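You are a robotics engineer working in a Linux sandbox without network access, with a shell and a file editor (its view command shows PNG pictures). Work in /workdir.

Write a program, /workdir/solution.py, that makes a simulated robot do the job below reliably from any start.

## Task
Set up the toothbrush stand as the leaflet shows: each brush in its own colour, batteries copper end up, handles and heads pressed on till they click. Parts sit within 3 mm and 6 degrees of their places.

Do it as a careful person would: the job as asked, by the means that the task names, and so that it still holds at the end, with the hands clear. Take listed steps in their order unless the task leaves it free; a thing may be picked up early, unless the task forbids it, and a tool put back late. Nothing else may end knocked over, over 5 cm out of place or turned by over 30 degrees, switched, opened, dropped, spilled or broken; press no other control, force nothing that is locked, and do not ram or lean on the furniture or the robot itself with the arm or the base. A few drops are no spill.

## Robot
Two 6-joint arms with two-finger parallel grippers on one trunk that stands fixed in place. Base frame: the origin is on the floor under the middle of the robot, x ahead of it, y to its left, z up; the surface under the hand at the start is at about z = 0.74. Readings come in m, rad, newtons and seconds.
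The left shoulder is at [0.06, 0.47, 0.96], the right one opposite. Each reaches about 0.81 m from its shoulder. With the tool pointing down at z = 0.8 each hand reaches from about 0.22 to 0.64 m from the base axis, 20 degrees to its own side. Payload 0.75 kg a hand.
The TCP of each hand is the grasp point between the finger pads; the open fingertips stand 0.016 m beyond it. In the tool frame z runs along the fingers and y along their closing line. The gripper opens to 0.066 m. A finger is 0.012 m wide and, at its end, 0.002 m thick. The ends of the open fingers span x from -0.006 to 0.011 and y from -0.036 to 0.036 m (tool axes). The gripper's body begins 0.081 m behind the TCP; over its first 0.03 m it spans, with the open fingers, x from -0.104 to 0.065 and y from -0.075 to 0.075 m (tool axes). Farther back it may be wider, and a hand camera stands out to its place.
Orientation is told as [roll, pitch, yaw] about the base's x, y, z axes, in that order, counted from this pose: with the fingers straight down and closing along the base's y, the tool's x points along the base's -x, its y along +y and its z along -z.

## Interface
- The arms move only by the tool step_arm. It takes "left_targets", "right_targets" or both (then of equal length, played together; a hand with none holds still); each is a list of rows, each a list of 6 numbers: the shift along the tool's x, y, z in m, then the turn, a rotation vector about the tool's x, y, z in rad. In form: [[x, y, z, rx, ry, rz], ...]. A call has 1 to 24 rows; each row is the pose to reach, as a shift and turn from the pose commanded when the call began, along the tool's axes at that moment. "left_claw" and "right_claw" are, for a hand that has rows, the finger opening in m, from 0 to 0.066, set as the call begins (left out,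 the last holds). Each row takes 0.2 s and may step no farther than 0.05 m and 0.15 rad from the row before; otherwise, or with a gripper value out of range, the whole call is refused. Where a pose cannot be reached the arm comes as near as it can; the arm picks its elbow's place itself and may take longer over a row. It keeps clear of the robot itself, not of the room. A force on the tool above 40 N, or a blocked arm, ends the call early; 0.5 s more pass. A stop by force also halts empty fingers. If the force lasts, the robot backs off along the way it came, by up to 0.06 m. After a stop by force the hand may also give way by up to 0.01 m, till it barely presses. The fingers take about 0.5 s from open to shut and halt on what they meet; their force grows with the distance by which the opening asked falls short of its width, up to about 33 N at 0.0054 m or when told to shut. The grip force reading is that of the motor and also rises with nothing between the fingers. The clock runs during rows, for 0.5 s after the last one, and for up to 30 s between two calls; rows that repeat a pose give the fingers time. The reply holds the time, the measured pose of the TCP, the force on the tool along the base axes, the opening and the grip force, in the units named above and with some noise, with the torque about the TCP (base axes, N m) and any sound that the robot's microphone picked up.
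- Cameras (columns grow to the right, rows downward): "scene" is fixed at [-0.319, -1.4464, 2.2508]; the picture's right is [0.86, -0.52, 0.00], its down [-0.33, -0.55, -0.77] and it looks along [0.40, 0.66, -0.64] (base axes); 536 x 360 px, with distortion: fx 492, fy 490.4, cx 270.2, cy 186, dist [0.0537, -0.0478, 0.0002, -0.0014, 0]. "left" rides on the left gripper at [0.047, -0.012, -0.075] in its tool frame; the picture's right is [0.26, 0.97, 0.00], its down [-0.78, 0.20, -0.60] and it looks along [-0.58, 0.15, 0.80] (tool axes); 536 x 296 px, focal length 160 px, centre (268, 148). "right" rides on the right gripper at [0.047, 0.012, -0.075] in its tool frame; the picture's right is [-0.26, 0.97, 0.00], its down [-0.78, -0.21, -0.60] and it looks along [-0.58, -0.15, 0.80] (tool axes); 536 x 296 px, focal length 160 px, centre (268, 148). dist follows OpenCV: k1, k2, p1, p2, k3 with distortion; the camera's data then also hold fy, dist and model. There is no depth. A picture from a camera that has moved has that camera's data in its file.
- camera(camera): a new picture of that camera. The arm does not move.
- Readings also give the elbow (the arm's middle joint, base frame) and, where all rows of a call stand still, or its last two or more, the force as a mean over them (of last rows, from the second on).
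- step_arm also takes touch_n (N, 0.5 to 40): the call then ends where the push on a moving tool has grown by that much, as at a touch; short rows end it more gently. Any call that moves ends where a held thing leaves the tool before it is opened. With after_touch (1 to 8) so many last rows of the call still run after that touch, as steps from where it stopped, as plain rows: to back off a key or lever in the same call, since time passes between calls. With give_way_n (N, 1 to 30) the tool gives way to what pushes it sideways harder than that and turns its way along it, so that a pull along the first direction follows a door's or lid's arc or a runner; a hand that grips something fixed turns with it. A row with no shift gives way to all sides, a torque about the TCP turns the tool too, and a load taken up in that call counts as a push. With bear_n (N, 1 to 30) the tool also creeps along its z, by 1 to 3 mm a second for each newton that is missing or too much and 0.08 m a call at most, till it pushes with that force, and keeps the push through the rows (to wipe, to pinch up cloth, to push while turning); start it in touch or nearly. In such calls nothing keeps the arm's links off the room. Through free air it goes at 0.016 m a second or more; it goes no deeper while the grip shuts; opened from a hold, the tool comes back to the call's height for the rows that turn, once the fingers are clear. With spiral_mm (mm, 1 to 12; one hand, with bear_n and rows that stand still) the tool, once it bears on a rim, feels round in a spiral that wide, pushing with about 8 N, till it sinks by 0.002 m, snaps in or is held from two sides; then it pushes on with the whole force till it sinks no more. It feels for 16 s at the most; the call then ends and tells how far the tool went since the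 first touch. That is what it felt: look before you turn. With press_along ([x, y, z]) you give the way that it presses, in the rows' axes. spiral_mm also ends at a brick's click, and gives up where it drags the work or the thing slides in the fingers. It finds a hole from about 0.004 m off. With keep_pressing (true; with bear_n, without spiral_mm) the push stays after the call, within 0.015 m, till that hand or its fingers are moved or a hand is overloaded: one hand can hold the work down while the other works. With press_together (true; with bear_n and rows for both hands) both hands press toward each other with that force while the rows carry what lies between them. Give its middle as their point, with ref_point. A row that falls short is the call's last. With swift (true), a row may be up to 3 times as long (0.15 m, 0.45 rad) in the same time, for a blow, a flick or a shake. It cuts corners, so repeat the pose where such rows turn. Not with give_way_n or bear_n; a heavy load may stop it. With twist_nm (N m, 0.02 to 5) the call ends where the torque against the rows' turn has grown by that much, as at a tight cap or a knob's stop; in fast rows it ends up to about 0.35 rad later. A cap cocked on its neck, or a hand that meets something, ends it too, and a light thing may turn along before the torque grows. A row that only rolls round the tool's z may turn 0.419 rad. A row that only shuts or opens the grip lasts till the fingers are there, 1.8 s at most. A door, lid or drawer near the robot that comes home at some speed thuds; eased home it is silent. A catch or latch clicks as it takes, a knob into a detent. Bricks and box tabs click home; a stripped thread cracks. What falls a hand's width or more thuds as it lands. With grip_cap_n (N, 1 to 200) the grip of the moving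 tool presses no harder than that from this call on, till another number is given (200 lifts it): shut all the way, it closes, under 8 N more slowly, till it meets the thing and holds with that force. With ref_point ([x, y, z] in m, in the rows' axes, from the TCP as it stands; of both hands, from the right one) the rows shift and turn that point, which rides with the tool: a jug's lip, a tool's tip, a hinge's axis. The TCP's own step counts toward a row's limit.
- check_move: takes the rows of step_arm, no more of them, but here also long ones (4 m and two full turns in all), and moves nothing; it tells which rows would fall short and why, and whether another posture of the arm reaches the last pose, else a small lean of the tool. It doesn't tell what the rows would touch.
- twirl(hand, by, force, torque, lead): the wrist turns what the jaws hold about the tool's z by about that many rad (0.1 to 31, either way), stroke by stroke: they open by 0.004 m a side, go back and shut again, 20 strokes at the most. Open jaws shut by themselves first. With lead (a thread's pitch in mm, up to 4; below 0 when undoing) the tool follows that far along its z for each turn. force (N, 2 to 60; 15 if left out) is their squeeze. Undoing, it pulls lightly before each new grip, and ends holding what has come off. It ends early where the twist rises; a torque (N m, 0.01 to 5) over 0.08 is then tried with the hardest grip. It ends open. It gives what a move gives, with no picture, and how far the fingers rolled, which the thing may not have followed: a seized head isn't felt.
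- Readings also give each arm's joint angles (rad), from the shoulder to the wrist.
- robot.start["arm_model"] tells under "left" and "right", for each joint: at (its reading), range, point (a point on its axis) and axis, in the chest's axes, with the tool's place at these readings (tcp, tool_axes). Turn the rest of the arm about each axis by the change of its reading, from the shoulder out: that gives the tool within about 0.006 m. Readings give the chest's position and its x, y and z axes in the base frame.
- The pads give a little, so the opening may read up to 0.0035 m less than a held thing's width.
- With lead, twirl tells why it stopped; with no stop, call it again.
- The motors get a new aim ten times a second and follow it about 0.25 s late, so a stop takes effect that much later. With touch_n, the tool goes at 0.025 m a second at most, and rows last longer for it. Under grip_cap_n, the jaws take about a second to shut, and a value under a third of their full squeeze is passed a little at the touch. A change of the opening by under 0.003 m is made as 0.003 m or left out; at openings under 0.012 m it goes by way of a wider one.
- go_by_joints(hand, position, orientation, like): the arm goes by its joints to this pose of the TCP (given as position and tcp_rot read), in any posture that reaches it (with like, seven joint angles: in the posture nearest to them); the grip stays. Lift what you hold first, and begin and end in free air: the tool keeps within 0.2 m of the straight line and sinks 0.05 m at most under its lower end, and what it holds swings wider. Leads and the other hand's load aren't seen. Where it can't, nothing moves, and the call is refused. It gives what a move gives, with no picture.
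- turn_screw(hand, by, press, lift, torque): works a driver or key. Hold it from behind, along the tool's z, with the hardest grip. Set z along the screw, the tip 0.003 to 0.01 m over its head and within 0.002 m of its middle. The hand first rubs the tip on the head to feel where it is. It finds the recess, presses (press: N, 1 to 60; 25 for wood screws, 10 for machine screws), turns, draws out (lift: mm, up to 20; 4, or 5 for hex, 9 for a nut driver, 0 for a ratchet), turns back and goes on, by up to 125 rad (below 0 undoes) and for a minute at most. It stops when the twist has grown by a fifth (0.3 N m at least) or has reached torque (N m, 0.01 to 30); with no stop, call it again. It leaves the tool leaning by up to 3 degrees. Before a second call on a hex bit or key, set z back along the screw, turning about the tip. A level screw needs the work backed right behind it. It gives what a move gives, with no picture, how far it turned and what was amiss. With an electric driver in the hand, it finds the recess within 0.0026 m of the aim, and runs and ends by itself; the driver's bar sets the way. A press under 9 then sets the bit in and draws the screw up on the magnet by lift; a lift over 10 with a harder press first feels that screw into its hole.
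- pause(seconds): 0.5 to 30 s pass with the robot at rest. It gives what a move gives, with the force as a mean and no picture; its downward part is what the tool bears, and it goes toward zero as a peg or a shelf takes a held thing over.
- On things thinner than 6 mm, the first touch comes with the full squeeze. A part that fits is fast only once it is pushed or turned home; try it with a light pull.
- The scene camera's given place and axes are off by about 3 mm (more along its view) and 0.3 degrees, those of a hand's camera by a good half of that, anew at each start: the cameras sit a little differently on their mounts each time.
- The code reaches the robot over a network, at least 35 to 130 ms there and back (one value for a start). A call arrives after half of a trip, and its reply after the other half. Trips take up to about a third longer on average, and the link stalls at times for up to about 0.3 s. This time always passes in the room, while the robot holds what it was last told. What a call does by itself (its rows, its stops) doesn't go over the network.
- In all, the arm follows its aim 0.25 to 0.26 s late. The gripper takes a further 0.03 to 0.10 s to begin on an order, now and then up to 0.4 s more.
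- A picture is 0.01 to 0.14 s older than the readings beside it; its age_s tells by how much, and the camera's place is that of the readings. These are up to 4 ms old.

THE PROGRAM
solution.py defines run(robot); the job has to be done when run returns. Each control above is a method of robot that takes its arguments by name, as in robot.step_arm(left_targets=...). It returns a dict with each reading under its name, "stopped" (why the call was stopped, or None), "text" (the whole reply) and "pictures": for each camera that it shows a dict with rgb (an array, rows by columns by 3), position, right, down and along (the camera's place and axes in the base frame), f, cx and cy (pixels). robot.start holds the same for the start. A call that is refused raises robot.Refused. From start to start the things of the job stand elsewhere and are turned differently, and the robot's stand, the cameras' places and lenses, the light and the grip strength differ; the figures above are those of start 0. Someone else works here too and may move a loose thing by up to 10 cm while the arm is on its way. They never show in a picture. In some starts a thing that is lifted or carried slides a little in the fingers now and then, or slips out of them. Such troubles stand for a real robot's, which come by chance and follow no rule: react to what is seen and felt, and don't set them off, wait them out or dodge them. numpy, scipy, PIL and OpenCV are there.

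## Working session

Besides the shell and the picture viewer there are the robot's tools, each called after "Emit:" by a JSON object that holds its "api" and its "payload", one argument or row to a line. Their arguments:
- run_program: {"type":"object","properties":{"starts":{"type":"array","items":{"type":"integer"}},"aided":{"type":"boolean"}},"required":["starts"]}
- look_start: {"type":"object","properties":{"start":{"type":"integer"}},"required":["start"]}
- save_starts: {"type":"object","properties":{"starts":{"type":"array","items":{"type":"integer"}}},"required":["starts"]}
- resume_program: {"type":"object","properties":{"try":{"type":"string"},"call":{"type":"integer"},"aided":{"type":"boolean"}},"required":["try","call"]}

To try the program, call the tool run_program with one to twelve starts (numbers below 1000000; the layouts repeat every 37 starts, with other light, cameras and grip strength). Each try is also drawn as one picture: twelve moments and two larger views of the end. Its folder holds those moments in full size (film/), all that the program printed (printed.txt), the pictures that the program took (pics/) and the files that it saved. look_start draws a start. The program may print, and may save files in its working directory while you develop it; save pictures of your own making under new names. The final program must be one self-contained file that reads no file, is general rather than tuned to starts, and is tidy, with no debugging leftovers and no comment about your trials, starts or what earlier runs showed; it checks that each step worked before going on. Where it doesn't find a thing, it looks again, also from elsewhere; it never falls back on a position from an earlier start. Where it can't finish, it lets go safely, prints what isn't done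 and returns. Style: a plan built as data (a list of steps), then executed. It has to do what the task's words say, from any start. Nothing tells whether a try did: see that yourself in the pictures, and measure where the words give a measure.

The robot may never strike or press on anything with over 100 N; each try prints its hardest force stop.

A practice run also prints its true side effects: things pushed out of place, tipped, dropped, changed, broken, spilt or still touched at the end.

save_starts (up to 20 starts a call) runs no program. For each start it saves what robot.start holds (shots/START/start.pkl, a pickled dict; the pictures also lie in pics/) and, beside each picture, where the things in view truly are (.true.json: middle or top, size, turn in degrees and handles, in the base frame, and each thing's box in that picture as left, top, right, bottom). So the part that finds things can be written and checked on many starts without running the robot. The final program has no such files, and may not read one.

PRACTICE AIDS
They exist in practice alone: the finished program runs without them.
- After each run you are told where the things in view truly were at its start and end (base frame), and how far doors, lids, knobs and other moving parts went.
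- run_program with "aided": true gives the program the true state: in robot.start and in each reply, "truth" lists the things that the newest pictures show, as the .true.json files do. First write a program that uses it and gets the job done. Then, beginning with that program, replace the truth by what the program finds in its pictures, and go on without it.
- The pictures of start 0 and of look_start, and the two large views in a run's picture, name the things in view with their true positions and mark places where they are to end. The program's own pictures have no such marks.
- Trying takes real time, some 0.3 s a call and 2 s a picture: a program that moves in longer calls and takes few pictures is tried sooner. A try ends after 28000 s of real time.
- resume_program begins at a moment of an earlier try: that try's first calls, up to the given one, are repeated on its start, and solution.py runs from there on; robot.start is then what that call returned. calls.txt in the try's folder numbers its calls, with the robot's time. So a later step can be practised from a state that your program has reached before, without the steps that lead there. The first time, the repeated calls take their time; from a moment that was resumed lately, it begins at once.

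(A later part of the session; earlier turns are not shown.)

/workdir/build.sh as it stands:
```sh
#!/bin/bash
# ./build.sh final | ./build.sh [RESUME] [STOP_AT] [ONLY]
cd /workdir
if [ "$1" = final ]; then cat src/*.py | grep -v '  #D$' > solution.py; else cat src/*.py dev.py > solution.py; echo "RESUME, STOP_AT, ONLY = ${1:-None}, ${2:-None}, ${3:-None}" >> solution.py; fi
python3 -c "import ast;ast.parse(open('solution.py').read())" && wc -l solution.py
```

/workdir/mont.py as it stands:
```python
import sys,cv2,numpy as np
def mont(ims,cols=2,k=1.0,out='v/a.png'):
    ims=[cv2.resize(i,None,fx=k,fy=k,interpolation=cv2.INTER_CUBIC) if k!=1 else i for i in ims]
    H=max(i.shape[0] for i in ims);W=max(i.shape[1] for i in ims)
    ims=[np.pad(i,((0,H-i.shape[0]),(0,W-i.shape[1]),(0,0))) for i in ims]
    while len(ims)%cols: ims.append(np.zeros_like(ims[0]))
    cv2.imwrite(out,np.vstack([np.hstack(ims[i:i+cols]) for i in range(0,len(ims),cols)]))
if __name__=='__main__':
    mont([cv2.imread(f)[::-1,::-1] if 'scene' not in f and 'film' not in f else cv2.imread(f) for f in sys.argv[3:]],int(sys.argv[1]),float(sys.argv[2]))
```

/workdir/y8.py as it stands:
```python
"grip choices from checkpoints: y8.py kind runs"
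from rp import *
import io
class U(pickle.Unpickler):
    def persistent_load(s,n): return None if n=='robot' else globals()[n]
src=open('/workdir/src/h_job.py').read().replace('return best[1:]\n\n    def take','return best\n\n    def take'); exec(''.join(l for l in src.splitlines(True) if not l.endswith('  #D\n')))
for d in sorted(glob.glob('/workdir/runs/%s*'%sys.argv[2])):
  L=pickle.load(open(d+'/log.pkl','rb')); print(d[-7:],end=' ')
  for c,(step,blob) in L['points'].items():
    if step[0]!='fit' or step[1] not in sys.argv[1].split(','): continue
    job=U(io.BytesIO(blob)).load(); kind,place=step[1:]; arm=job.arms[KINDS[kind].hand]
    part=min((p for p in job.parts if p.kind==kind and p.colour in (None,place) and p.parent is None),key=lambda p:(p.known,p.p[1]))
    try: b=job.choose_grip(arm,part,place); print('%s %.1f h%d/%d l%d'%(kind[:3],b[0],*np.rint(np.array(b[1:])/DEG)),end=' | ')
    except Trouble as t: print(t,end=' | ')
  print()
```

View /workdir/v/a.png

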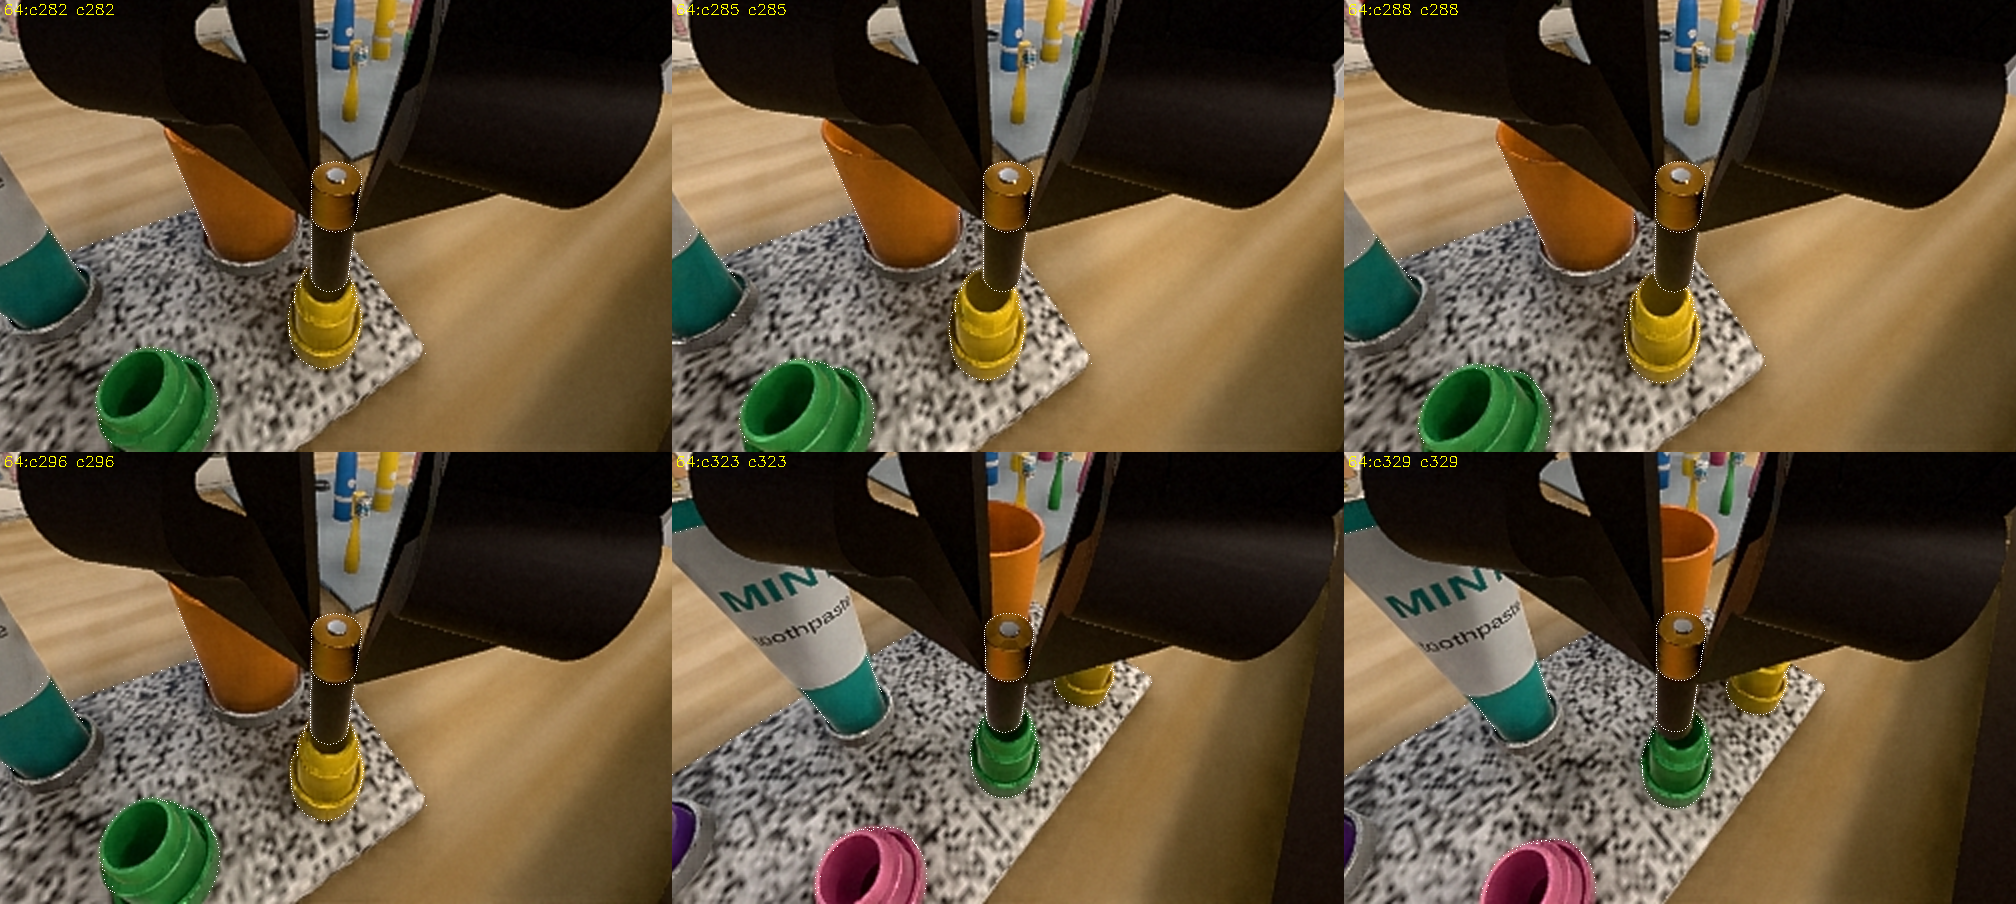

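```bash
cd /workdir && cp -r src old/src_025 && cat ed.py rp.py && cat j.py | head -40 && python3 y8.py head 025 2>&1 | tail -20
```

```text
def sub(f,a,b):
    f='/workdir/src/'+[x for x in __import__('os').listdir('/workdir/src') if x.startswith(f)][0] if len(f)==1 else f
    s=open(f).read(); assert s.count(a)==1,(f,s.count(a),a); open(f,'w').write(s.replace(a,b))
def between(f,a,b,new):
    f='/workdir/src/'+[x for x in __import__('os').listdir('/workdir/src') if x.startswith(f)][0] if len(f)==1 else f
    s=open(f).read(); i=s.index(a); j=s.index(b,i) if b else len(s); open(f,'w').write(s[:i]+new+s[j:])
"replay tools: python3 rp.py RUN k1 k2 ... draws snapshots"
import pickle,types,glob,time,sys,os
for f in sorted(glob.glob('/workdir/src/*.py')): exec(''.join(l for l in open(f) if not l.endswith('  #D\n')))
from mont import mont
from PIL import Image
def rundir(r): return sorted(glob.glob('/workdir/runs/%s'%r) or glob.glob('/workdir/runs/%s*'%r))[-1] if r!='.' else sorted(glob.glob('/workdir/runs/*'))[-1]
class Replay:
    def __init__(s,r):
        s.dir=rundir(r); s.L=pickle.load(open(s.dir+'/log.pkl','rb')); s.job=Job(types.SimpleNamespace(start=s.L['start']))
        s.pics=[f for f in sorted(glob.glob(s.dir+'/pics/*.png'),key=lambda f:int(os.path.basename(f).split('_')[0])) if not os.path.basename(f).startswith('000')]
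    def load(s,k,when='after'):
        sn=s.L['snaps'][k]; job=s.job; st=sn.get(when,sn['before']); al=[job.stand]+job.parts+[a.camera for a in job.arms.values()]
        for a in job.arms.values(): a.q,a.errors,a.gap,a.gain=st['arms'][a.side]; a.held=None
        for b,(p,R,par,kn,m,sh) in zip(al,st['bodies']):
            b.p,b.R,b.known,b.match,b.shown=p,R,kn,m,sh; b.parent=None if par is None else job.arms[par] if isinstance(par,str) else al[par]
            if isinstance(par,str) and b.kind!='camera': job.arms[par].held=b
        for i,x in st.get('sunk',{}).items(): al[i].sunk=x
        if sn['cov'] is not None: job.belief.cov=sn['cov'].astype(float)+1e-12*np.eye(len(sn['cov']))
        pic=dict(s.L['start']['pictures'][sn['side']]); pic['rgb']=np.array(Image.open(s.pics[sn['pic']-1-s.L['pics']]).convert('RGB'))
        return View(job.arms[sn['side']],pic)
def draw(v,bodies,k=2,crop=None):
    im=cv2.resize(v.picture['rgb'][...,::-1],None,fx=k,fy=k,interpolation=cv2.INTER_CUBIC); v.aim()
    for b,pc,X,uv,n in v.outlines(bodies):
        out,clear=v.edges(pc.colour,uv,n,2)
        for q,o,c in zip(uv,out,clear): cv2.circle(im,tuple(np.rint((q+.5)*k-.5).astype(int)),0 if k<4 else 1,(255,255,255) if k<4 else (255,255,0) if c and abs(o)<1.3 else (0,0,255) if c else (255,0,255),-1)
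    im=im[::-1,::-1]
    if crop: im=im[int(crop[1]*k):int(crop[3]*k),int(crop[0]*k):int(crop[2]*k)]
    return im.copy()
if __name__=='__main__':
    R=Replay(sys.argv[1]); mode=sys.argv[2]; ims=[]
    for k in sys.argv[3:]:
        if k[0]=='c': k=[i for i,sn in enumerate(R.L['snaps']) if sn['call']<=int(k[1:])][-1]
        v=R.load(int(k)); im=draw(v,R.job.known(),*{'w':(1.25,None),'m':(2,(100,70,436,296)),'z':(4,(188,130,348,296))}[mode]); cv2.putText(im,'%s c%d'%(k,R.L['snaps'][int(k)]['call']),(3,14),0,.5,(0,255,255)); ims.append(im)
    mont(ims,3 if len(ims)>4 or len(ims)==3 else 2)
"summary of runs: j.py RUN"
import pickle,glob,sys,numpy as np,re,collections
Z=dict(timer=798.5,tube=818.5,beaker=796.5,cup=777.5,battery=785,handle=842,head=913)
def local(lists):
    out={}; stray=[]
    for n,T in enumerate(lists):
        S=[t for t in T if 'stand' in t['name']]
        if not S: continue
        S=S[0]; a=np.radians(S['yaw']+90); R=np.array([[np.cos(a),np.sin(a)],[-np.sin(a),np.cos(a)]])
        for t in T:
            k=t['name'].split()[-1]
            if k not in Z: continue
            p=R@(np.array(t['centre'][:2])-S['centre'][:2])*1e3
            G={'timer':[(32,90)],'tube':[(32,5)],'beaker':[(30,-88)]}.get(k,[(-38-2*(k=='head'),y) for y in (97.5,32.5,-32.5,-97.5)])
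            d,i=min((np.hypot(*(p-g)),i) for i,g in enumerate(G)); dz=t['centre'][2]*1e3-Z[k]
            if d>20:
                if n==0 and t['tilt']>5: stray.append('%s LYING %s'%(k,t['centre']))
                continue
            dy=(t['yaw']-S['yaw']+180)%360-180 if k in('tube','handle','head') else 0
            out.setdefault((k,i),(d,dy,dz,t['tilt'],n))
    bad=['%s%d:%.1f/%+d/z%+.0f/t%d(age%d)'%(*k,*v) for k,v in out.items() if v[0]>2.4 or abs(v[1])>3 or abs(v[2])>1.6 or v[3]>2]
    return '%d/19 max %.1fmm yaw'%(len(out),max([v[0] for v in out.values()]+[0]))+' '+','.join('%+d'%out[k][1] for k in sorted(out) if k[0] in('tube','handle','head'))+' '+' '.join(bad+stray)
for d in sorted(glob.glob('/workdir/runs/%s*'%sys.argv[1])):
    try: L=pickle.load(open(d+'/log.pkl','rb'))
    except Exception as e: print(d,e); continue
    N=L['notes']; print(d.split('/')[-1],*L.get('step'),N[-1].split()[0],'| NOT DONE' if 'Not done' in open(d+'/printed.txt').read() else '|',local([L['end']]+[c[2].get('truth',[]) for c in L['calls'][::-1]]) if 'end' in L else '')
    pk=[];cur=None
    for n in N:
        w=n.split()+['','']
        if w[1]=='==': cur=[w[3][:3] if w[2]=='fit' else w[2],0]; pk.append(cur)
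        if w[1] in('hover','stroke'): cur[1]+=1
    print('   tries',' '.join('%s%d'%tuple(x) for x in pk if x[1]>1),'| slips',' '.join('%s,%s@%s'%(*n.split()[-2:],n.split()[0]) for n in dict((tuple(n.split()[-2:]),n) for n in N[::-1] if n.split()[1:2]==['slip'] and np.hypot(*map(float,n.split()[-2:]))>1.9).values())[:200],
      '| fronts',' '.join('%.2f,%d@%s'%(*map(float,n.split()[-2:]),n.split()[0]) for n in N if n.split()[1:2]==['front'] and (abs(float(n.split()[-1]))>4.5 or float(n.split()[-2])<.5))[:200])
    for n in N:
        if re.search('STOP|TEXT|HEARD (?!snap)|TROUBLE|Error',n): print('   ',n[:120])
start29 hea 8.2 h0/0 l10 | hea 1.2 h0/0 l5 | hea 0.3 h0/0 l5 | hea 1.5 h0/0 l0 | 
start52 hea 6.2 h0/0 l10 | hea 0.6 h0/0 l5 | hea 0.2 h0/0 l5 | hea 1.6 h0/0 l0 | 
start53 hea 8.8 h0/0 l15 | hea 0.9 h0/0 l5 | hea 0.2 h0/0 l5 | hea 1.5 h0/0 l0 | 
start57 hea 11.2 h0/0 l15 | hea 2.0 h0/0 l5 | hea 0.2 h0/0 l5 | hea 1.4 h0/0 l0 | 
start64 hea 6.8 h0/0 l5 | hea 0.8 h0/0 l5 | hea 0.3 h0/0 l0 | hea 1.6 h0/0 l0 | 
start65 hea 8.8 h0/0 l10 | hea 1.3 h0/0 l5 | hea 0.3 h0/0 l0 | hea 1.6 h0/0 l0 | 
start66 hea 8.9 h0/0 l10 | hea 1.5 h0/0 l5 | hea 0.3 h0/0 l0 | hea 1.5 h0/0 l0 | 
start67 hea 9.7 h0/0 l15 | hea 1.4 h0/0 l5 | hea 0.2 h0/0 l5 | hea 1.7 h0/0 l0 | 
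start68 hea 6.4 h0/0 l10 | hea 0.5 h0/0 l5 | hea 0.2 h0/0 l5 | hea 1.3 h0/0 l0 | 
start69 hea 12.1 h0/0 l15 | hea 2.1 h0/0 l5 | hea 0.3 h0/0 l0 | hea 1.5 h0/0 l0 | 
start70 hea 11.9 h0/0 l15 | hea 2.0 h0/0 l5 | hea 0.3 h0/0 l0 | hea 1.4 h0/0 l0 | 
start71 hea 6.9 h0/0 l10 | hea 0.8 h0/0 l5 | hea 0.2 h0/0 l5 | hea 1.5 h0/0 l0 | 
```

```bash
cd /workdir && ./build.sh final && grep -nE 'NOTE|SNAP|SEEN\(|CHECKPOINT|RESUMED|truth' solution.py; cp solution.py old/final_a.py; python3 -m pyflakes solution.py 2>&1 | head
```

```text
1468 solution.py
python3.13: No module named pyflakes
```

Emit:
{"api": "run_program", "payload": {
  "starts": [100,101,102,103,104,105,106,107,108,109,110,111]
}}

```text
start 100: the program ran to its end; ended at 902 s after 596 calls; force stops 0; side effects: none; picture: runs/026_start100/film.png
truly, at the start (base frame, m): toothbrush stand middle [0.578, 0.016, 0.755], turned -94.0 degrees; sand timer middle [0.717, 0.323, 0.79], turned -85.0 degrees; mint toothpaste tube middle [0.64, -0.28, 0.81], turned -90.0 degrees; rinsing beaker middle [0.706, 0.438, 0.788], turned -85.0 degrees; battery cup middle [0.605, 0.341, 0.769], turned -85.0 degrees; toothbrush battery middle [0.503, 0.46, 0.773], turned -85.0 degrees; battery cup middle [0.593, 0.468, 0.769], turned -85.0 degrees; toothbrush battery middle [0.509, 0.396, 0.773], turned -85.0 degrees; battery cup middle [0.611, 0.277, 0.769], turned -85.0 degrees; toothbrush battery middle [0.516, 0.332, 0.773], turned -85.0 degrees; battery cup middle [0.599, 0.404, 0.769], turned -85.0 degrees; toothbrush battery middle [0.522, 0.268, 0.773], turned -85.0 degrees; brush handle middle [0.535, -0.248, 0.8], turned -90.0 degrees; brush head middle [0.428, -0.376, 0.785], turned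 -90.0 degrees; brush handle middle [0.535, -0.376, 0.8], turned -90.0 degrees; brush head middle [0.428, -0.312, 0.785], turned -90.0 degrees
truly, at the end (base frame, m): toothbrush stand middle [0.322, -0.013, 0.755], turned -76.0 degrees; sand timer middle [0.331, 0.082, 0.798], turned -68.0 degrees; mint toothpaste tube middle [0.352, 0.001, 0.818], turned -74.0 degrees; rinsing beaker middle [0.372, -0.09, 0.796], turned -84.0 degrees; battery cup middle [0.261, 0.073, 0.777], turned -53.0 degrees; toothbrush battery middle [0.262, 0.073, 0.785], turned -112.0 degrees; battery cup middle [0.277, 0.01, 0.777], turned -101.0 degrees; toothbrush battery middle [0.278, 0.01, 0.785], turned -96.0 degrees; battery cup middle [0.293, -0.053, 0.777], turned -79.0 degrees; toothbrush battery middle [0.293, -0.053, 0.785], turned -113.0 degrees; battery cup middle [0.309, -0.116, 0.777], turned -117.0 degrees; toothbrush battery middle [0.309, -0.115, 0.785], turned -84.0 degrees; brush handle middle [0.261, 0.073, 0.842], turned -74.0 degrees; brush head middle [0.26, 0.073, 0.913], turned -77.0 degrees; brush handle middle [0.277, 0.01, 0.842], turned -77.0 degrees; brush head middle [0.276, 0.01, 0.913], turned -76.0 degrees

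start 101: the program ran to its end; ended at 933 s after 599 calls; force stops 0; side effects: none; picture: runs/026_start101/film.png
truly, at the start (base frame, m): toothbrush stand middle [0.545, 0.081, 0.755], turned -89.0 degrees; sand timer middle [0.719, 0.348, 0.79], turned -84.0 degrees; mint toothpaste tube middle [0.64, -0.28, 0.81], turned -90.0 degrees; rinsing beaker middle [0.707, 0.462, 0.788], turned -84.0 degrees; battery cup middle [0.607, 0.364, 0.769], turned -84.0 degrees; toothbrush battery middle [0.503, 0.482, 0.773], turned -84.0 degrees; battery cup middle [0.593, 0.491, 0.769], turned -84.0 degrees; toothbrush battery middle [0.51, 0.418, 0.773], turned -84.0 degrees; battery cup middle [0.613, 0.3, 0.769], turned -84.0 degrees; toothbrush battery middle [0.517, 0.355, 0.773], turned -84.0 degrees; battery cup middle [0.6, 0.428, 0.769], turned -84.0 degrees; toothbrush battery middle [0.524, 0.291, 0.773], turned -84.0 degrees; brush handle middle [0.535, -0.248, 0.8], turned -90.0 degrees; brush head middle [0.428, -0.376, 0.785], turned -90.0 degrees; brush handle middle [0.535, -0.376, 0.8], turned -90.0 degrees; brush head middle [0.428, -0.312, 0.785], turned -90.0 degrees
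truly, at the end (base frame, m): toothbrush stand middle [0.326, -0.016, 0.755], turned -74.0 degrees; sand timer middle [0.333, 0.079, 0.798], turned -38.0 degrees; mint toothpaste tube middle [0.356, -0.003, 0.818], turned -76.0 degrees; rinsing beaker middle [0.378, -0.093, 0.796], turned -98.0 degrees; battery cup middle [0.264, 0.068, 0.777], turned -50.0 degrees; toothbrush battery middle [0.263, 0.068, 0.785], turned -144.0 degrees; battery cup middle [0.281, 0.005, 0.777], turned -79.0 degrees; toothbrush battery middle [0.281, 0.005, 0.785], turned -171.0 degrees; battery cup middle [0.299, -0.057, 0.777], turned -74.0 degrees; toothbrush battery middle [0.299, -0.057, 0.785], turned -161.0 degrees; battery cup middle [0.317, -0.12, 0.777], turned -38.0 degrees; brush handle middle [0.264, 0.068, 0.842], turned -73.0 degrees; brush head middle [0.262, 0.067, 0.913], turned -75.0 degrees; brush handle middle [0.281, 0.005, 0.842], turned -75.0 degrees; brush head middle [0.279, 0.004, 0.913], turned -71.0 degrees; brush handle middle [0.299, -0.058, 0.842], turned -75.0 degrees

start 102: the program ran to its end; ended at 936 s after 631 calls; force stops 0; side effects: none; picture: runs/026_start102/film.png
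truly, at the start (base frame, m): toothbrush stand middle [0.554, 0.027, 0.755], turned -110.0 degrees; sand timer middle [0.76, 0.353, 0.79], turned -88.0 degrees; mint toothpaste tube middle [0.633, -0.283, 0.81], turned -93.0 degrees; rinsing beaker middle [0.755, 0.468, 0.788], turned -88.0 degrees; battery cup middle [0.649, 0.377, 0.769], turned -88.0 degrees; toothbrush battery middle [0.554, 0.501, 0.773], turned -88.0 degrees; battery cup middle [0.644, 0.504, 0.769], turned -88.0 degrees; toothbrush battery middle [0.556, 0.437, 0.773], turned -88.0 degrees; battery cup middle [0.651, 0.313, 0.769], turned -88.0 degrees; toothbrush battery middle [0.559, 0.373, 0.773], turned -88.0 degrees; battery cup middle [0.646, 0.441, 0.769], turned -88.0 degrees; toothbrush battery middle [0.561, 0.309, 0.773], turned -88.0 degrees; brush handle middle [0.53, -0.245, 0.8], turned -93.0 degrees; brush head middle [0.416, -0.367, 0.785], turned -93.0 degrees; brush handle middle [0.523, -0.373, 0.8], turned -93.0 degrees; brush head middle [0.419, -0.303, 0.785], turned -93.0 degrees
truly, at the end (base frame, m): toothbrush stand middle [0.32, -0.006, 0.755], turned -71.0 degrees; sand timer middle [0.321, 0.089, 0.798], turned -39.0 degrees; mint toothpaste tube middle [0.349, 0.009, 0.818], turned -71.0 degrees; rinsing beaker middle [0.376, -0.079, 0.796], turned -101.0 degrees; battery cup middle [0.252, 0.074, 0.777], turned -53.0 degrees; toothbrush battery middle [0.252, 0.075, 0.785], turned -142.0 degrees; battery cup middle [0.273, 0.012, 0.777], turned -100.0 degrees; toothbrush battery middle [0.273, 0.012, 0.785], turned -127.0 degrees; battery cup middle [0.294, -0.049, 0.777], turned -100.0 degrees; toothbrush battery middle [0.294, -0.049, 0.785], turned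 -132.0 degrees; battery cup middle [0.315, -0.11, 0.777], turned -100.0 degrees; toothbrush battery middle [0.315, -0.11, 0.785], turned -133.0 degrees; brush handle middle [0.252, 0.074, 0.842], turned -70.0 degrees; brush head middle [0.25, 0.073, 0.913], turned -69.0 degrees; brush handle middle [0.273, 0.012, 0.842], turned -73.0 degrees; brush head middle [0.271, 0.012, 0.913], turned -70.0 degrees

start 103: the program ran to its end; ended at 978 s after 622 calls; force stops 0; side effects: none; picture: runs/026_start103/film.png
truly, at the start (base frame, m): toothbrush stand middle [0.537, 0.042, 0.755], turned -79.0 degrees; sand timer middle [0.752, 0.33, 0.79], turned -97.0 degrees; mint toothpaste tube middle [0.636, -0.276, 0.81], turned -92.0 degrees; rinsing beaker middle [0.766, 0.444, 0.788], turned -97.0 degrees; battery cup middle [0.646, 0.371, 0.769], turned -97.0 degrees; toothbrush battery middle [0.572, 0.509, 0.773], turned -97.0 degrees; battery cup middle [0.662, 0.498, 0.769], turned -97.0 degrees; toothbrush battery middle [0.565, 0.445, 0.773], turned -97.0 degrees; battery cup middle [0.639, 0.307, 0.769], turned -97.0 degrees; toothbrush battery middle [0.557, 0.382, 0.773], turned -97.0 degrees; battery cup middle [0.654, 0.434, 0.769], turned -97.0 degrees; toothbrush battery middle [0.549, 0.318, 0.773], turned -97.0 degrees; brush handle middle [0.532, -0.24, 0.8], turned -92.0 degrees; brush head middle [0.421, -0.364, 0.785], turned -92.0 degrees; brush handle middle [0.528, -0.368, 0.8], turned -92.0 degrees; brush head middle [0.423, -0.3, 0.785], turned -92.0 degrees
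truly, at the end (base frame, m): toothbrush stand middle [0.327, 0.0, 0.755], turned -75.0 degrees; sand timer middle [0.334, 0.095, 0.798], turned -37.0 degrees; mint toothpaste tube middle [0.356, 0.014, 0.818], turned -75.0 degrees; rinsing beaker middle [0.378, -0.077, 0.796], turned -100.0 degrees; battery cup middle [0.265, 0.084, 0.777], turned -73.0 degrees; toothbrush battery middle [0.265, 0.084, 0.785], turned -148.0 degrees; battery cup middle [0.282, 0.022, 0.777], turned -81.0 degrees; toothbrush battery middle [0.281, 0.022, 0.785], turned -137.0 degrees; battery cup middle [0.298, -0.041, 0.777], turned -80.0 degrees; toothbrush battery middle [0.298, -0.041, 0.785], turned -125.0 degrees; battery cup middle [0.315, -0.104, 0.777], turned -110.0 degrees; toothbrush battery middle [0.315, -0.103, 0.785], turned -156.0 degrees; brush handle middle [0.265, 0.084, 0.842], turned -73.0 degrees; brush head middle [0.263, 0.084, 0.913], turned -75.0 degrees; brush handle middle [0.282, 0.022, 0.842], turned -76.0 degrees; brush head middle [0.28, 0.022, 0.913], turned -75.0 degrees
Trouble in drag left - the stand is not where it was

start 104: the program ran to its end; ended at 900 s after 593 calls; force stops 0; side effects: none; picture: runs/026_start104/film.png
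truly, at the start (base frame, m): toothbrush stand middle [0.556, 0.03, 0.755], turned -72.0 degrees; sand timer middle [0.762, 0.367, 0.79], turned -83.0 degrees; mint toothpaste tube middle [0.635, -0.274, 0.81], turned -90.0 degrees; rinsing beaker middle [0.749, 0.481, 0.788], turned -83.0 degrees; battery cup middle [0.65, 0.382, 0.769], turned -83.0 degrees; toothbrush battery middle [0.545, 0.498, 0.773], turned -83.0 degrees; battery cup middle [0.635, 0.509, 0.769], turned -83.0 degrees; toothbrush battery middle [0.553, 0.435, 0.773], turned -83.0 degrees; battery cup middle [0.657, 0.318, 0.769], turned -83.0 degrees; toothbrush battery middle [0.561, 0.371, 0.773], turned -83.0 degrees; battery cup middle [0.642, 0.445, 0.769], turned -83.0 degrees; toothbrush battery middle [0.568, 0.308, 0.773], turned -83.0 degrees; brush handle middle [0.529, -0.243, 0.8], turned -90.0 degrees; brush head middle [0.423, -0.371, 0.785], turned -90.0 degrees; brush handle middle [0.53, -0.371, 0.8], turned -90.0 degrees; brush head middle [0.423, -0.307, 0.785], turned -90.0 degrees
truly, at the end (base frame, m): toothbrush stand middle [0.321, -0.007, 0.755], turned -75.0 degrees; sand timer middle [0.328, 0.088, 0.798], turned -23.0 degrees; mint toothpaste tube middle [0.351, 0.006, 0.818], turned -75.0 degrees; rinsing beaker middle [0.373, -0.084, 0.796], turned -82.0 degrees; battery cup middle [0.259, 0.078, 0.777], turned -39.0 degrees; toothbrush battery middle [0.259, 0.078, 0.785], turned -115.0 degrees; battery cup middle [0.276, 0.015, 0.777], turned -78.0 degrees; toothbrush battery middle [0.277, 0.015, 0.785], turned -126.0 degrees; battery cup middle [0.293, -0.048, 0.777], turned -76.0 degrees; toothbrush battery middle [0.293, -0.048, 0.785], turned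 -110.0 degrees; battery cup middle [0.31, -0.111, 0.777], turned -101.0 degrees; toothbrush battery middle [0.31, -0.111, 0.785], turned -96.0 degrees; brush handle middle [0.259, 0.078, 0.842], turned -74.0 degrees; brush head middle [0.257, 0.077, 0.913], turned -75.0 degrees; brush handle middle [0.276, 0.015, 0.842], turned -76.0 degrees; brush head middle [0.274, 0.014, 0.913], turned -76.0 degrees

start 105: the program ran to its end; ended at 887 s after 591 calls; force stops 0; side effects: none; picture: runs/026_start105/film.png
truly, at the start (base frame, m): toothbrush stand middle [0.602, 0.023, 0.755], turned -98.0 degrees; sand timer middle [0.754, 0.349, 0.79], turned -84.0 degrees; mint toothpaste tube middle [0.64, -0.28, 0.81], turned -90.0 degrees; rinsing beaker middle [0.742, 0.464, 0.788], turned -84.0 degrees; battery cup middle [0.642, 0.365, 0.769], turned -84.0 degrees; toothbrush battery middle [0.539, 0.483, 0.773], turned -84.0 degrees; battery cup middle [0.628, 0.493, 0.769], turned -84.0 degrees; toothbrush battery middle [0.545, 0.419, 0.773], turned -84.0 degrees; battery cup middle [0.649, 0.302, 0.769], turned -84.0 degrees; toothbrush battery middle [0.552, 0.356, 0.773], turned -84.0 degrees; battery cup middle [0.635, 0.429, 0.769], turned -84.0 degrees; toothbrush battery middle [0.559, 0.292, 0.773], turned -84.0 degrees; brush handle middle [0.535, -0.248, 0.8], turned -90.0 degrees; brush head middle [0.428, -0.376, 0.785], turned -90.0 degrees; brush handle middle [0.535, -0.376, 0.8], turned -90.0 degrees; brush head middle [0.428, -0.312, 0.785], turned -90.0 degrees
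truly, at the end (base frame, m): toothbrush stand middle [0.317, -0.017, 0.755], turned -72.0 degrees; sand timer middle [0.319, 0.077, 0.798], turned -41.0 degrees; mint toothpaste tube middle [0.345, -0.002, 0.818], turned -69.0 degrees; rinsing beaker middle [0.373, -0.091, 0.796], turned -77.0 degrees; battery cup middle [0.25, 0.064, 0.777], turned -48.0 degrees; toothbrush battery middle [0.251, 0.064, 0.785], turned -120.0 degrees; battery cup middle [0.271, 0.001, 0.777], turned -79.0 degrees; toothbrush battery middle [0.271, 0.002, 0.785], turned -120.0 degrees; battery cup middle [0.291, -0.06, 0.777], turned -69.0 degrees; toothbrush battery middle [0.291, -0.059, 0.785], turned -112.0 degrees; battery cup middle [0.312, -0.122, 0.777], turned -96.0 degrees; toothbrush battery middle [0.312, -0.122, 0.785], turned -129.0 degrees; brush handle middle [0.25, 0.064, 0.842], turned -71.0 degrees; brush head middle [0.248, 0.063, 0.913], turned -72.0 degrees; brush handle middle [0.271, 0.001, 0.842], turned -75.0 degrees; brush head middle [0.27, 0.001, 0.913], turned -71.0 degrees

start 106: the program ran to its end; ended at 938 s after 616 calls; force stops 0; side effects: none; picture: runs/026_start106/film.png
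truly, at the start (base frame, m): toothbrush stand middle [0.586, 0.066, 0.755], turned -104.0 degrees; sand timer middle [0.757, 0.397, 0.79], turned -69.0 degrees; mint toothpaste tube middle [0.635, -0.274, 0.81], turned -91.0 degrees; rinsing beaker middle [0.716, 0.505, 0.788], turned -69.0 degrees; battery cup middle [0.644, 0.384, 0.769], turned -69.0 degrees; toothbrush battery middle [0.514, 0.472, 0.773], turned -69.0 degrees; battery cup middle [0.598, 0.504, 0.769], turned -69.0 degrees; toothbrush battery middle [0.537, 0.412, 0.773], turned -69.0 degrees; battery cup middle [0.667, 0.324, 0.769], turned -69.0 degrees; toothbrush battery middle [0.56, 0.352, 0.773], turned -69.0 degrees; battery cup middle [0.621, 0.444, 0.769], turned -69.0 degrees; toothbrush battery middle [0.582, 0.292, 0.773], turned -69.0 degrees; brush handle middle [0.53, -0.241, 0.8], turned -91.0 degrees; brush head middle [0.422, -0.368, 0.785], turned -91.0 degrees; brush handle middle [0.529, -0.369, 0.8], turned -91.0 degrees; brush head middle [0.422, -0.304, 0.785], turned -91.0 degrees
truly, at the end (base frame, m): toothbrush stand middle [0.326, -0.005, 0.755], turned -75.0 degrees; sand timer middle [0.332, 0.09, 0.798], turned -39.0 degrees; mint toothpaste tube middle [0.355, 0.008, 0.818], turned -73.0 degrees; rinsing beaker middle [0.377, -0.082, 0.796], turned -86.0 degrees; battery cup middle [0.263, 0.079, 0.777], turned -44.0 degrees; toothbrush battery middle [0.263, 0.079, 0.785], turned -91.0 degrees; battery cup middle [0.281, 0.016, 0.777], turned -81.0 degrees; toothbrush battery middle [0.28, 0.017, 0.785], turned -98.0 degrees; battery cup middle [0.297, -0.046, 0.777], turned -82.0 degrees; toothbrush battery middle [0.297, -0.046, 0.785], turned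 -99.0 degrees; battery cup middle [0.315, -0.11, 0.777], turned -99.0 degrees; toothbrush battery middle [0.314, -0.11, 0.785], turned -111.0 degrees; brush handle middle [0.263, 0.079, 0.842], turned -74.0 degrees; brush head middle [0.261, 0.079, 0.913], turned -73.0 degrees; brush handle middle [0.281, 0.016, 0.842], turned -75.0 degrees; brush head middle [0.279, 0.016, 0.913], turned -75.0 degrees

start 107: the program ran to its end; ended at 917 s after 582 calls; force stops 0; side effects: none; picture: runs/026_start107/film.png
truly, at the start (base frame, m): toothbrush stand middle [0.597, 0.026, 0.755], turned -102.0 degrees; sand timer middle [0.766, 0.358, 0.79], turned -75.0 degrees; mint toothpaste tube middle [0.633, -0.282, 0.81], turned -92.0 degrees; rinsing beaker middle [0.736, 0.469, 0.788], turned -75.0 degrees; battery cup middle [0.653, 0.357, 0.769], turned -75.0 degrees; toothbrush battery middle [0.532, 0.456, 0.773], turned -75.0 degrees; battery cup middle [0.619, 0.48, 0.769], turned -75.0 degrees; toothbrush battery middle [0.549, 0.395, 0.773], turned -75.0 degrees; battery cup middle [0.67, 0.295, 0.769], turned -75.0 degrees; toothbrush battery middle [0.566, 0.333, 0.773], turned -75.0 degrees; battery cup middle [0.636, 0.418, 0.769], turned -75.0 degrees; toothbrush battery middle [0.583, 0.271, 0.773], turned -75.0 degrees; brush handle middle [0.53, -0.246, 0.8], turned -92.0 degrees; brush head middle [0.418, -0.37, 0.785], turned -92.0 degrees; brush handle middle [0.525, -0.374, 0.8], turned -92.0 degrees; brush head middle [0.42, -0.306, 0.785], turned -92.0 degrees
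truly, at the end (base frame, m): toothbrush stand middle [0.327, -0.008, 0.755], turned -75.0 degrees; sand timer middle [0.335, 0.087, 0.798], turned -28.0 degrees; mint toothpaste tube middle [0.357, 0.006, 0.818], turned -73.0 degrees; rinsing beaker middle [0.378, -0.084, 0.796], turned -75.0 degrees; battery cup middle [0.266, 0.077, 0.777], turned -46.0 degrees; toothbrush battery middle [0.266, 0.077, 0.785], turned -169.0 degrees; battery cup middle [0.282, 0.014, 0.777], turned -89.0 degrees; toothbrush battery middle [0.282, 0.014, 0.785], turned -119.0 degrees; battery cup middle [0.299, -0.049, 0.777], turned -75.0 degrees; toothbrush battery middle [0.299, -0.049, 0.785], turned -115.0 degrees; battery cup middle [0.315, -0.111, 0.777], turned -105.0 degrees; toothbrush battery middle [0.315, -0.111, 0.785], turned -121.0 degrees; brush handle middle [0.266, 0.077, 0.842], turned -75.0 degrees; brush head middle [0.264, 0.077, 0.913], turned -79.0 degrees; brush handle middle [0.282, 0.014, 0.842], turned -75.0 degrees; brush head middle [0.28, 0.014, 0.913], turned -75.0 degrees

start 108: the program ran to its end; ended at 959 s after 596 calls; force stops 0; side effects: none; picture: runs/026_start108/film.png
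truly, at the start (base frame, m): toothbrush stand middle [0.579, 0.029, 0.755], turned -101.0 degrees; sand timer middle [0.75, 0.326, 0.79], turned -91.0 degrees; mint toothpaste tube middle [0.64, -0.28, 0.81], turned -90.0 degrees; rinsing beaker middle [0.751, 0.441, 0.788], turned -91.0 degrees; battery cup middle [0.64, 0.356, 0.769], turned -91.0 degrees; toothbrush battery middle [0.552, 0.484, 0.773], turned -91.0 degrees; battery cup middle [0.642, 0.484, 0.769], turned -91.0 degrees; toothbrush battery middle [0.551, 0.42, 0.773], turned -91.0 degrees; battery cup middle [0.639, 0.292, 0.769], turned -91.0 degrees; toothbrush battery middle [0.55, 0.356, 0.773], turned -91.0 degrees; battery cup middle [0.641, 0.42, 0.769], turned -91.0 degrees; toothbrush battery middle [0.549, 0.292, 0.773], turned -91.0 degrees; brush handle middle [0.535, -0.248, 0.8], turned -90.0 degrees; brush head middle [0.428, -0.376, 0.785], turned -90.0 degrees; brush handle middle [0.535, -0.376, 0.8], turned -90.0 degrees; brush head middle [0.428, -0.312, 0.785], turned -90.0 degrees
truly, at the end (base frame, m): toothbrush stand middle [0.325, -0.014, 0.755], turned -74.0 degrees; sand timer middle [0.332, 0.081, 0.798], turned -58.0 degrees; mint toothpaste tube middle [0.354, 0.0, 0.818], turned -73.0 degrees; rinsing beaker middle [0.377, -0.09, 0.796], turned -88.0 degrees; battery cup middle [0.262, 0.07, 0.777], turned -57.0 degrees; toothbrush battery middle [0.263, 0.07, 0.785], turned -136.0 degrees; battery cup middle [0.279, 0.007, 0.777], turned -87.0 degrees; toothbrush battery middle [0.28, 0.007, 0.785], turned -165.0 degrees; battery cup middle [0.297, -0.056, 0.777], turned -88.0 degrees; toothbrush battery middle [0.296, -0.055, 0.785], turned -148.0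 degrees; battery cup middle [0.314, -0.118, 0.777], turned -104.0 degrees; toothbrush battery middle [0.314, -0.119, 0.785], turned -161.0 degrees; brush handle middle [0.262, 0.07, 0.842], turned -72.0 degrees; brush head middle [0.26, 0.069, 0.913], turned -76.0 degrees; brush handle middle [0.279, 0.007, 0.842], turned -75.0 degrees; brush head middle [0.277, 0.006, 0.913], turned -73.0 degrees

start 109: the program ran to its end; ended at 914 s after 617 calls; force stops 0; side effects: none; picture: runs/026_start109/film.png
truly, at the start (base frame, m): toothbrush stand middle [0.574, 0.047, 0.755], turned -83.0 degrees; sand timer middle [0.752, 0.327, 0.79], turned -84.0 degrees; mint toothpaste tube middle [0.64, -0.28, 0.81], turned -90.0 degrees; rinsing beaker middle [0.74, 0.442, 0.788], turned -84.0 degrees; battery cup middle [0.64, 0.343, 0.769], turned -84.0 degrees; toothbrush battery middle [0.536, 0.46, 0.773], turned -84.0 degrees; battery cup middle [0.626, 0.47, 0.769], turned -84.0 degrees; toothbrush battery middle [0.544, 0.397, 0.773], turned -84.0 degrees; battery cup middle [0.647, 0.279, 0.769], turned -84.0 degrees; toothbrush battery middle [0.551, 0.333, 0.773], turned -84.0 degrees; battery cup middle [0.633, 0.407, 0.769], turned -84.0 degrees; toothbrush battery middle [0.558, 0.27, 0.773], turned -84.0 degrees; brush handle middle [0.535, -0.248, 0.8], turned -90.0 degrees; brush head middle [0.428, -0.376, 0.785], turned -90.0 degrees; brush handle middle [0.535, -0.376, 0.8], turned -90.0 degrees; brush head middle [0.428, -0.312, 0.785], turned -90.0 degrees
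truly, at the end (base frame, m): toothbrush stand middle [0.324, -0.019, 0.755], turned -77.0 degrees; sand timer middle [0.335, 0.076, 0.798], turned -55.0 degrees; mint toothpaste tube middle [0.355, -0.007, 0.818], turned -77.0 degrees; rinsing beaker middle [0.373, -0.097, 0.796], turned -70.0 degrees; battery cup middle [0.266, 0.068, 0.777], turned -54.0 degrees; toothbrush battery middle [0.266, 0.069, 0.785], turned -71.0 degrees; battery cup middle [0.28, 0.005, 0.777], turned -102.0 degrees; toothbrush battery middle [0.281, 0.005, 0.785], turned -114.0 degrees; battery cup middle [0.295, -0.059, 0.777], turned -78.0 degrees; toothbrush battery middle [0.295, -0.058, 0.785], turned -139.0 degrees; battery cup middle [0.309, -0.122, 0.777], turned -102.0 degrees; toothbrush battery middle [0.309, -0.122, 0.785], turned -96.0 degrees; brush handle middle [0.266, 0.068, 0.842], turned -76.0 degrees; brush head middle [0.264, 0.068, 0.913], turned -75.0 degrees; brush handle middle [0.28, 0.005, 0.842], turned -77.0 degrees; brush head middle [0.278, 0.004, 0.913], turned -77.0 degrees
Trouble in drag left - the stand is not where it was

start 110: the program ran to its end; ended at 918 s after 613 calls; force stops 0; side effects: none; picture: runs/026_start110/film.png
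truly, at the start (base frame, m): toothbrush stand middle [0.569, 0.054, 0.755], turned -112.0 degrees; sand timer middle [0.73, 0.355, 0.79], turned -78.0 degrees; mint toothpaste tube middle [0.633, -0.251, 0.81], turned -89.0 degrees; rinsing beaker middle [0.707, 0.467, 0.788], turned -78.0 degrees; battery cup middle [0.617, 0.36, 0.769], turned -78.0 degrees; toothbrush battery middle [0.503, 0.468, 0.773], turned -78.0 degrees; battery cup middle [0.592, 0.486, 0.769], turned -78.0 degrees; toothbrush battery middle [0.516, 0.405, 0.773], turned -78.0 degrees; battery cup middle [0.63, 0.297, 0.769], turned -78.0 degrees; toothbrush battery middle [0.529, 0.342, 0.773], turned -78.0 degrees; battery cup middle [0.604, 0.423, 0.769], turned -78.0 degrees; toothbrush battery middle [0.542, 0.279, 0.773], turned -78.0 degrees; brush handle middle [0.527, -0.222, 0.8], turned -89.0 degrees; brush head middle [0.423, -0.352, 0.785], turned -89.0 degrees; brush handle middle [0.53, -0.35, 0.8], turned -89.0 degrees; brush head middle [0.421, -0.288, 0.785], turned -89.0 degrees
truly, at the end (base frame, m): toothbrush stand middle [0.333, 0.016, 0.755], turned -74.0 degrees; sand timer middle [0.34, 0.111, 0.798], turned -49.0 degrees; mint toothpaste tube middle [0.363, 0.029, 0.818], turned -73.0 degrees; rinsing beaker middle [0.386, -0.06, 0.796], turned -108.0 degrees; battery cup middle [0.27, 0.099, 0.777], turned -47.0 degrees; toothbrush battery middle [0.269, 0.1, 0.785], turned -88.0 degrees; battery cup middle [0.288, 0.037, 0.777], turned -92.0 degrees; toothbrush battery middle [0.288, 0.037, 0.785], turned -79.0 degrees; battery cup middle [0.305, -0.025, 0.777], turned -74.0 degrees; toothbrush battery middle [0.305, -0.025, 0.785], turned -77.0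 degrees; battery cup middle [0.323, -0.087, 0.777], turned -107.0 degrees; toothbrush battery middle [0.323, -0.087, 0.785], turned -73.0 degrees; brush handle middle [0.27, 0.099, 0.842], turned -74.0 degrees; brush head middle [0.268, 0.099, 0.913], turned -75.0 degrees; brush handle middle [0.288, 0.037, 0.842], turned -76.0 degrees; brush head middle [0.286, 0.037, 0.913], turned -73.0 degrees

start 111: the program ran to its end; ended at 913 s after 589 calls; force stops 0; side effects: none; picture: runs/026_start111/film.png
truly, at the start (base frame, m): toothbrush stand middle [0.559, 0.062, 0.755], turned -107.0 degrees; sand timer middle [0.728, 0.313, 0.79], turned -92.0 degrees; mint toothpaste tube middle [0.64, -0.28, 0.81], turned -90.0 degrees; rinsing beaker middle [0.732, 0.428, 0.788], turned -92.0 degrees; battery cup middle [0.619, 0.346, 0.769], turned -92.0 degrees; toothbrush battery middle [0.534, 0.477, 0.773], turned -92.0 degrees; battery cup middle [0.624, 0.474, 0.769], turned -92.0 degrees; toothbrush battery middle [0.531, 0.413, 0.773], turned -92.0 degrees; battery cup middle [0.616, 0.282, 0.769], turned -92.0 degrees; toothbrush battery middle [0.529, 0.349, 0.773], turned -92.0 degrees; battery cup middle [0.621, 0.41, 0.769], turned -92.0 degrees; toothbrush battery middle [0.526, 0.285, 0.773], turned -92.0 degrees; brush handle middle [0.535, -0.248, 0.8], turned -90.0 degrees; brush head middle [0.428, -0.376, 0.785], turned -90.0 degrees; brush handle middle [0.535, -0.376, 0.8], turned -90.0 degrees; brush head middle [0.428, -0.312, 0.785], turned -90.0 degrees
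truly, at the end (base frame, m): toothbrush stand middle [0.328, -0.011, 0.755], turned -73.0 degrees; sand timer middle [0.332, 0.084, 0.798], turned -46.0 degrees; mint toothpaste tube middle [0.356, 0.003, 0.818], turned -72.0 degrees; rinsing beaker middle [0.381, -0.087, 0.796], turned -76.0 degrees; battery cup middle [0.263, 0.071, 0.777], turned -67.0 degrees; toothbrush battery middle [0.263, 0.071, 0.785], turned -150.0 degrees; battery cup middle [0.282, 0.009, 0.777], turned -104.0 degrees; toothbrush battery middle [0.282, 0.01, 0.785], turned -121.0 degrees; battery cup middle [0.3, -0.053, 0.777], turned -72.0 degrees; toothbrush battery middle [0.299, -0.053, 0.785], turned -120.0 degrees; battery cup middle [0.319, -0.115, 0.777], turned -104.0 degrees; toothbrush battery middle [0.318, -0.115, 0.785], turned -61.0 degrees; brush handle middle [0.263, 0.071, 0.842], turned -74.0 degrees; brush head middle [0.261, 0.07, 0.913], turned -72.0 degrees; brush handle middle [0.282, 0.009, 0.842], turned -74.0 degrees; brush head middle [0.28, 0.008, 0.913], turned -73.0 degrees
```

```bash
cd /workdir && ls runs/026_start100/film runs/026_start100/pics | head -30; python3 -c "
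from PIL import Image
import glob
for f in sorted(glob.glob('runs/026_start100/film/*')): print(f, Image.open(f).size)
print(Image.open('runs/026_start100/film.png').size)"; cat mont.py; grep -c snap runs/026_*/calls.txt; head -5 runs/026_start100/calls.txt
```

```text
runs/026_start100/film:
00_0s.png
01_34s.png
02_81s.png
03_111s.png
04_166s.png
05_215s.png
06_308s.png
07_385s.png
08_527s.png
09_652s.png
10_847s.png
11_902s.png

runs/026_start100/pics:
000_left.json
000_left.png
000_right.json
000_right.png
000_scene.json
000_scene.png
004_left.json
004_left.png
006_left.json
006_left.png
009_left.json
009_left.png
011_left.json
011_left.png
015_right.json
runs/026_start100/film/00_0s.png (640, 400)
runs/026_start100/film/01_34s.png (640, 400)
runs/026_start100/film/02_81s.png (640, 400)
runs/026_start100/film/03_111s.png (640, 400)
runs/026_start100/film/04_166s.png (640, 400)
runs/026_start100/film/05_215s.png (640, 400)
runs/026_start100/film/06_308s.png (640, 400)
runs/026_start100/film/07_385s.png (640, 400)
runs/026_start100/film/08_527s.png (640, 400)
runs/026_start100/film/09_652s.png (640, 400)
runs/026_start100/film/10_847s.png (640, 400)
runs/026_start100/film/11_902s.png (640, 400)
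(1280, 1000)
import sys,cv2,numpy as np
def mont(ims,cols=2,k=1.0,out='v/a.png'):
    ims=[cv2.resize(i,None,fx=k,fy=k,interpolation=cv2.INTER_CUBIC) if k!=1 else i for i in ims]
    H=max(i.shape[0] for i in ims);W=max(i.shape[1] for i in ims)
    ims=[np.pad(i,((0,H-i.shape[0]),(0,W-i.shape[1]),(0,0))) for i in ims]
    while len(ims)%cols: ims.append(np.zeros_like(ims[0]))
    cv2.imwrite(out,np.vstack([np.hstack(ims[i:i+cols]) for i in range(0,len(ims),cols)]))
if __name__=='__main__':
    mont([cv2.imread(f)[::-1,::-1] if 'scene' not in f and 'film' not in f else cv2.imread(f) for f in sys.argv[3:]],int(sys.argv[1]),float(sys.argv[2]))
runs/026_start100/calls.txt:0
runs/026_start101/calls.txt:0
runs/026_start102/calls.txt:0
runs/026_start103/calls.txt:0
runs/026_start104/calls.txt:0
runs/026_start105/calls.txt:0
runs/026_start106/calls.txt:0
runs/026_start107/calls.txt:0
runs/026_start108/calls.txt:0
runs/026_start109/calls.txt:0
runs/026_start110/calls.txt:0
runs/026_start111/calls.txt:0
1 4.2 s step_arm
2 6.8 s step_arm
3 6.9 s camera
4 10.4 s step_arm
5 10.5 s camera
```

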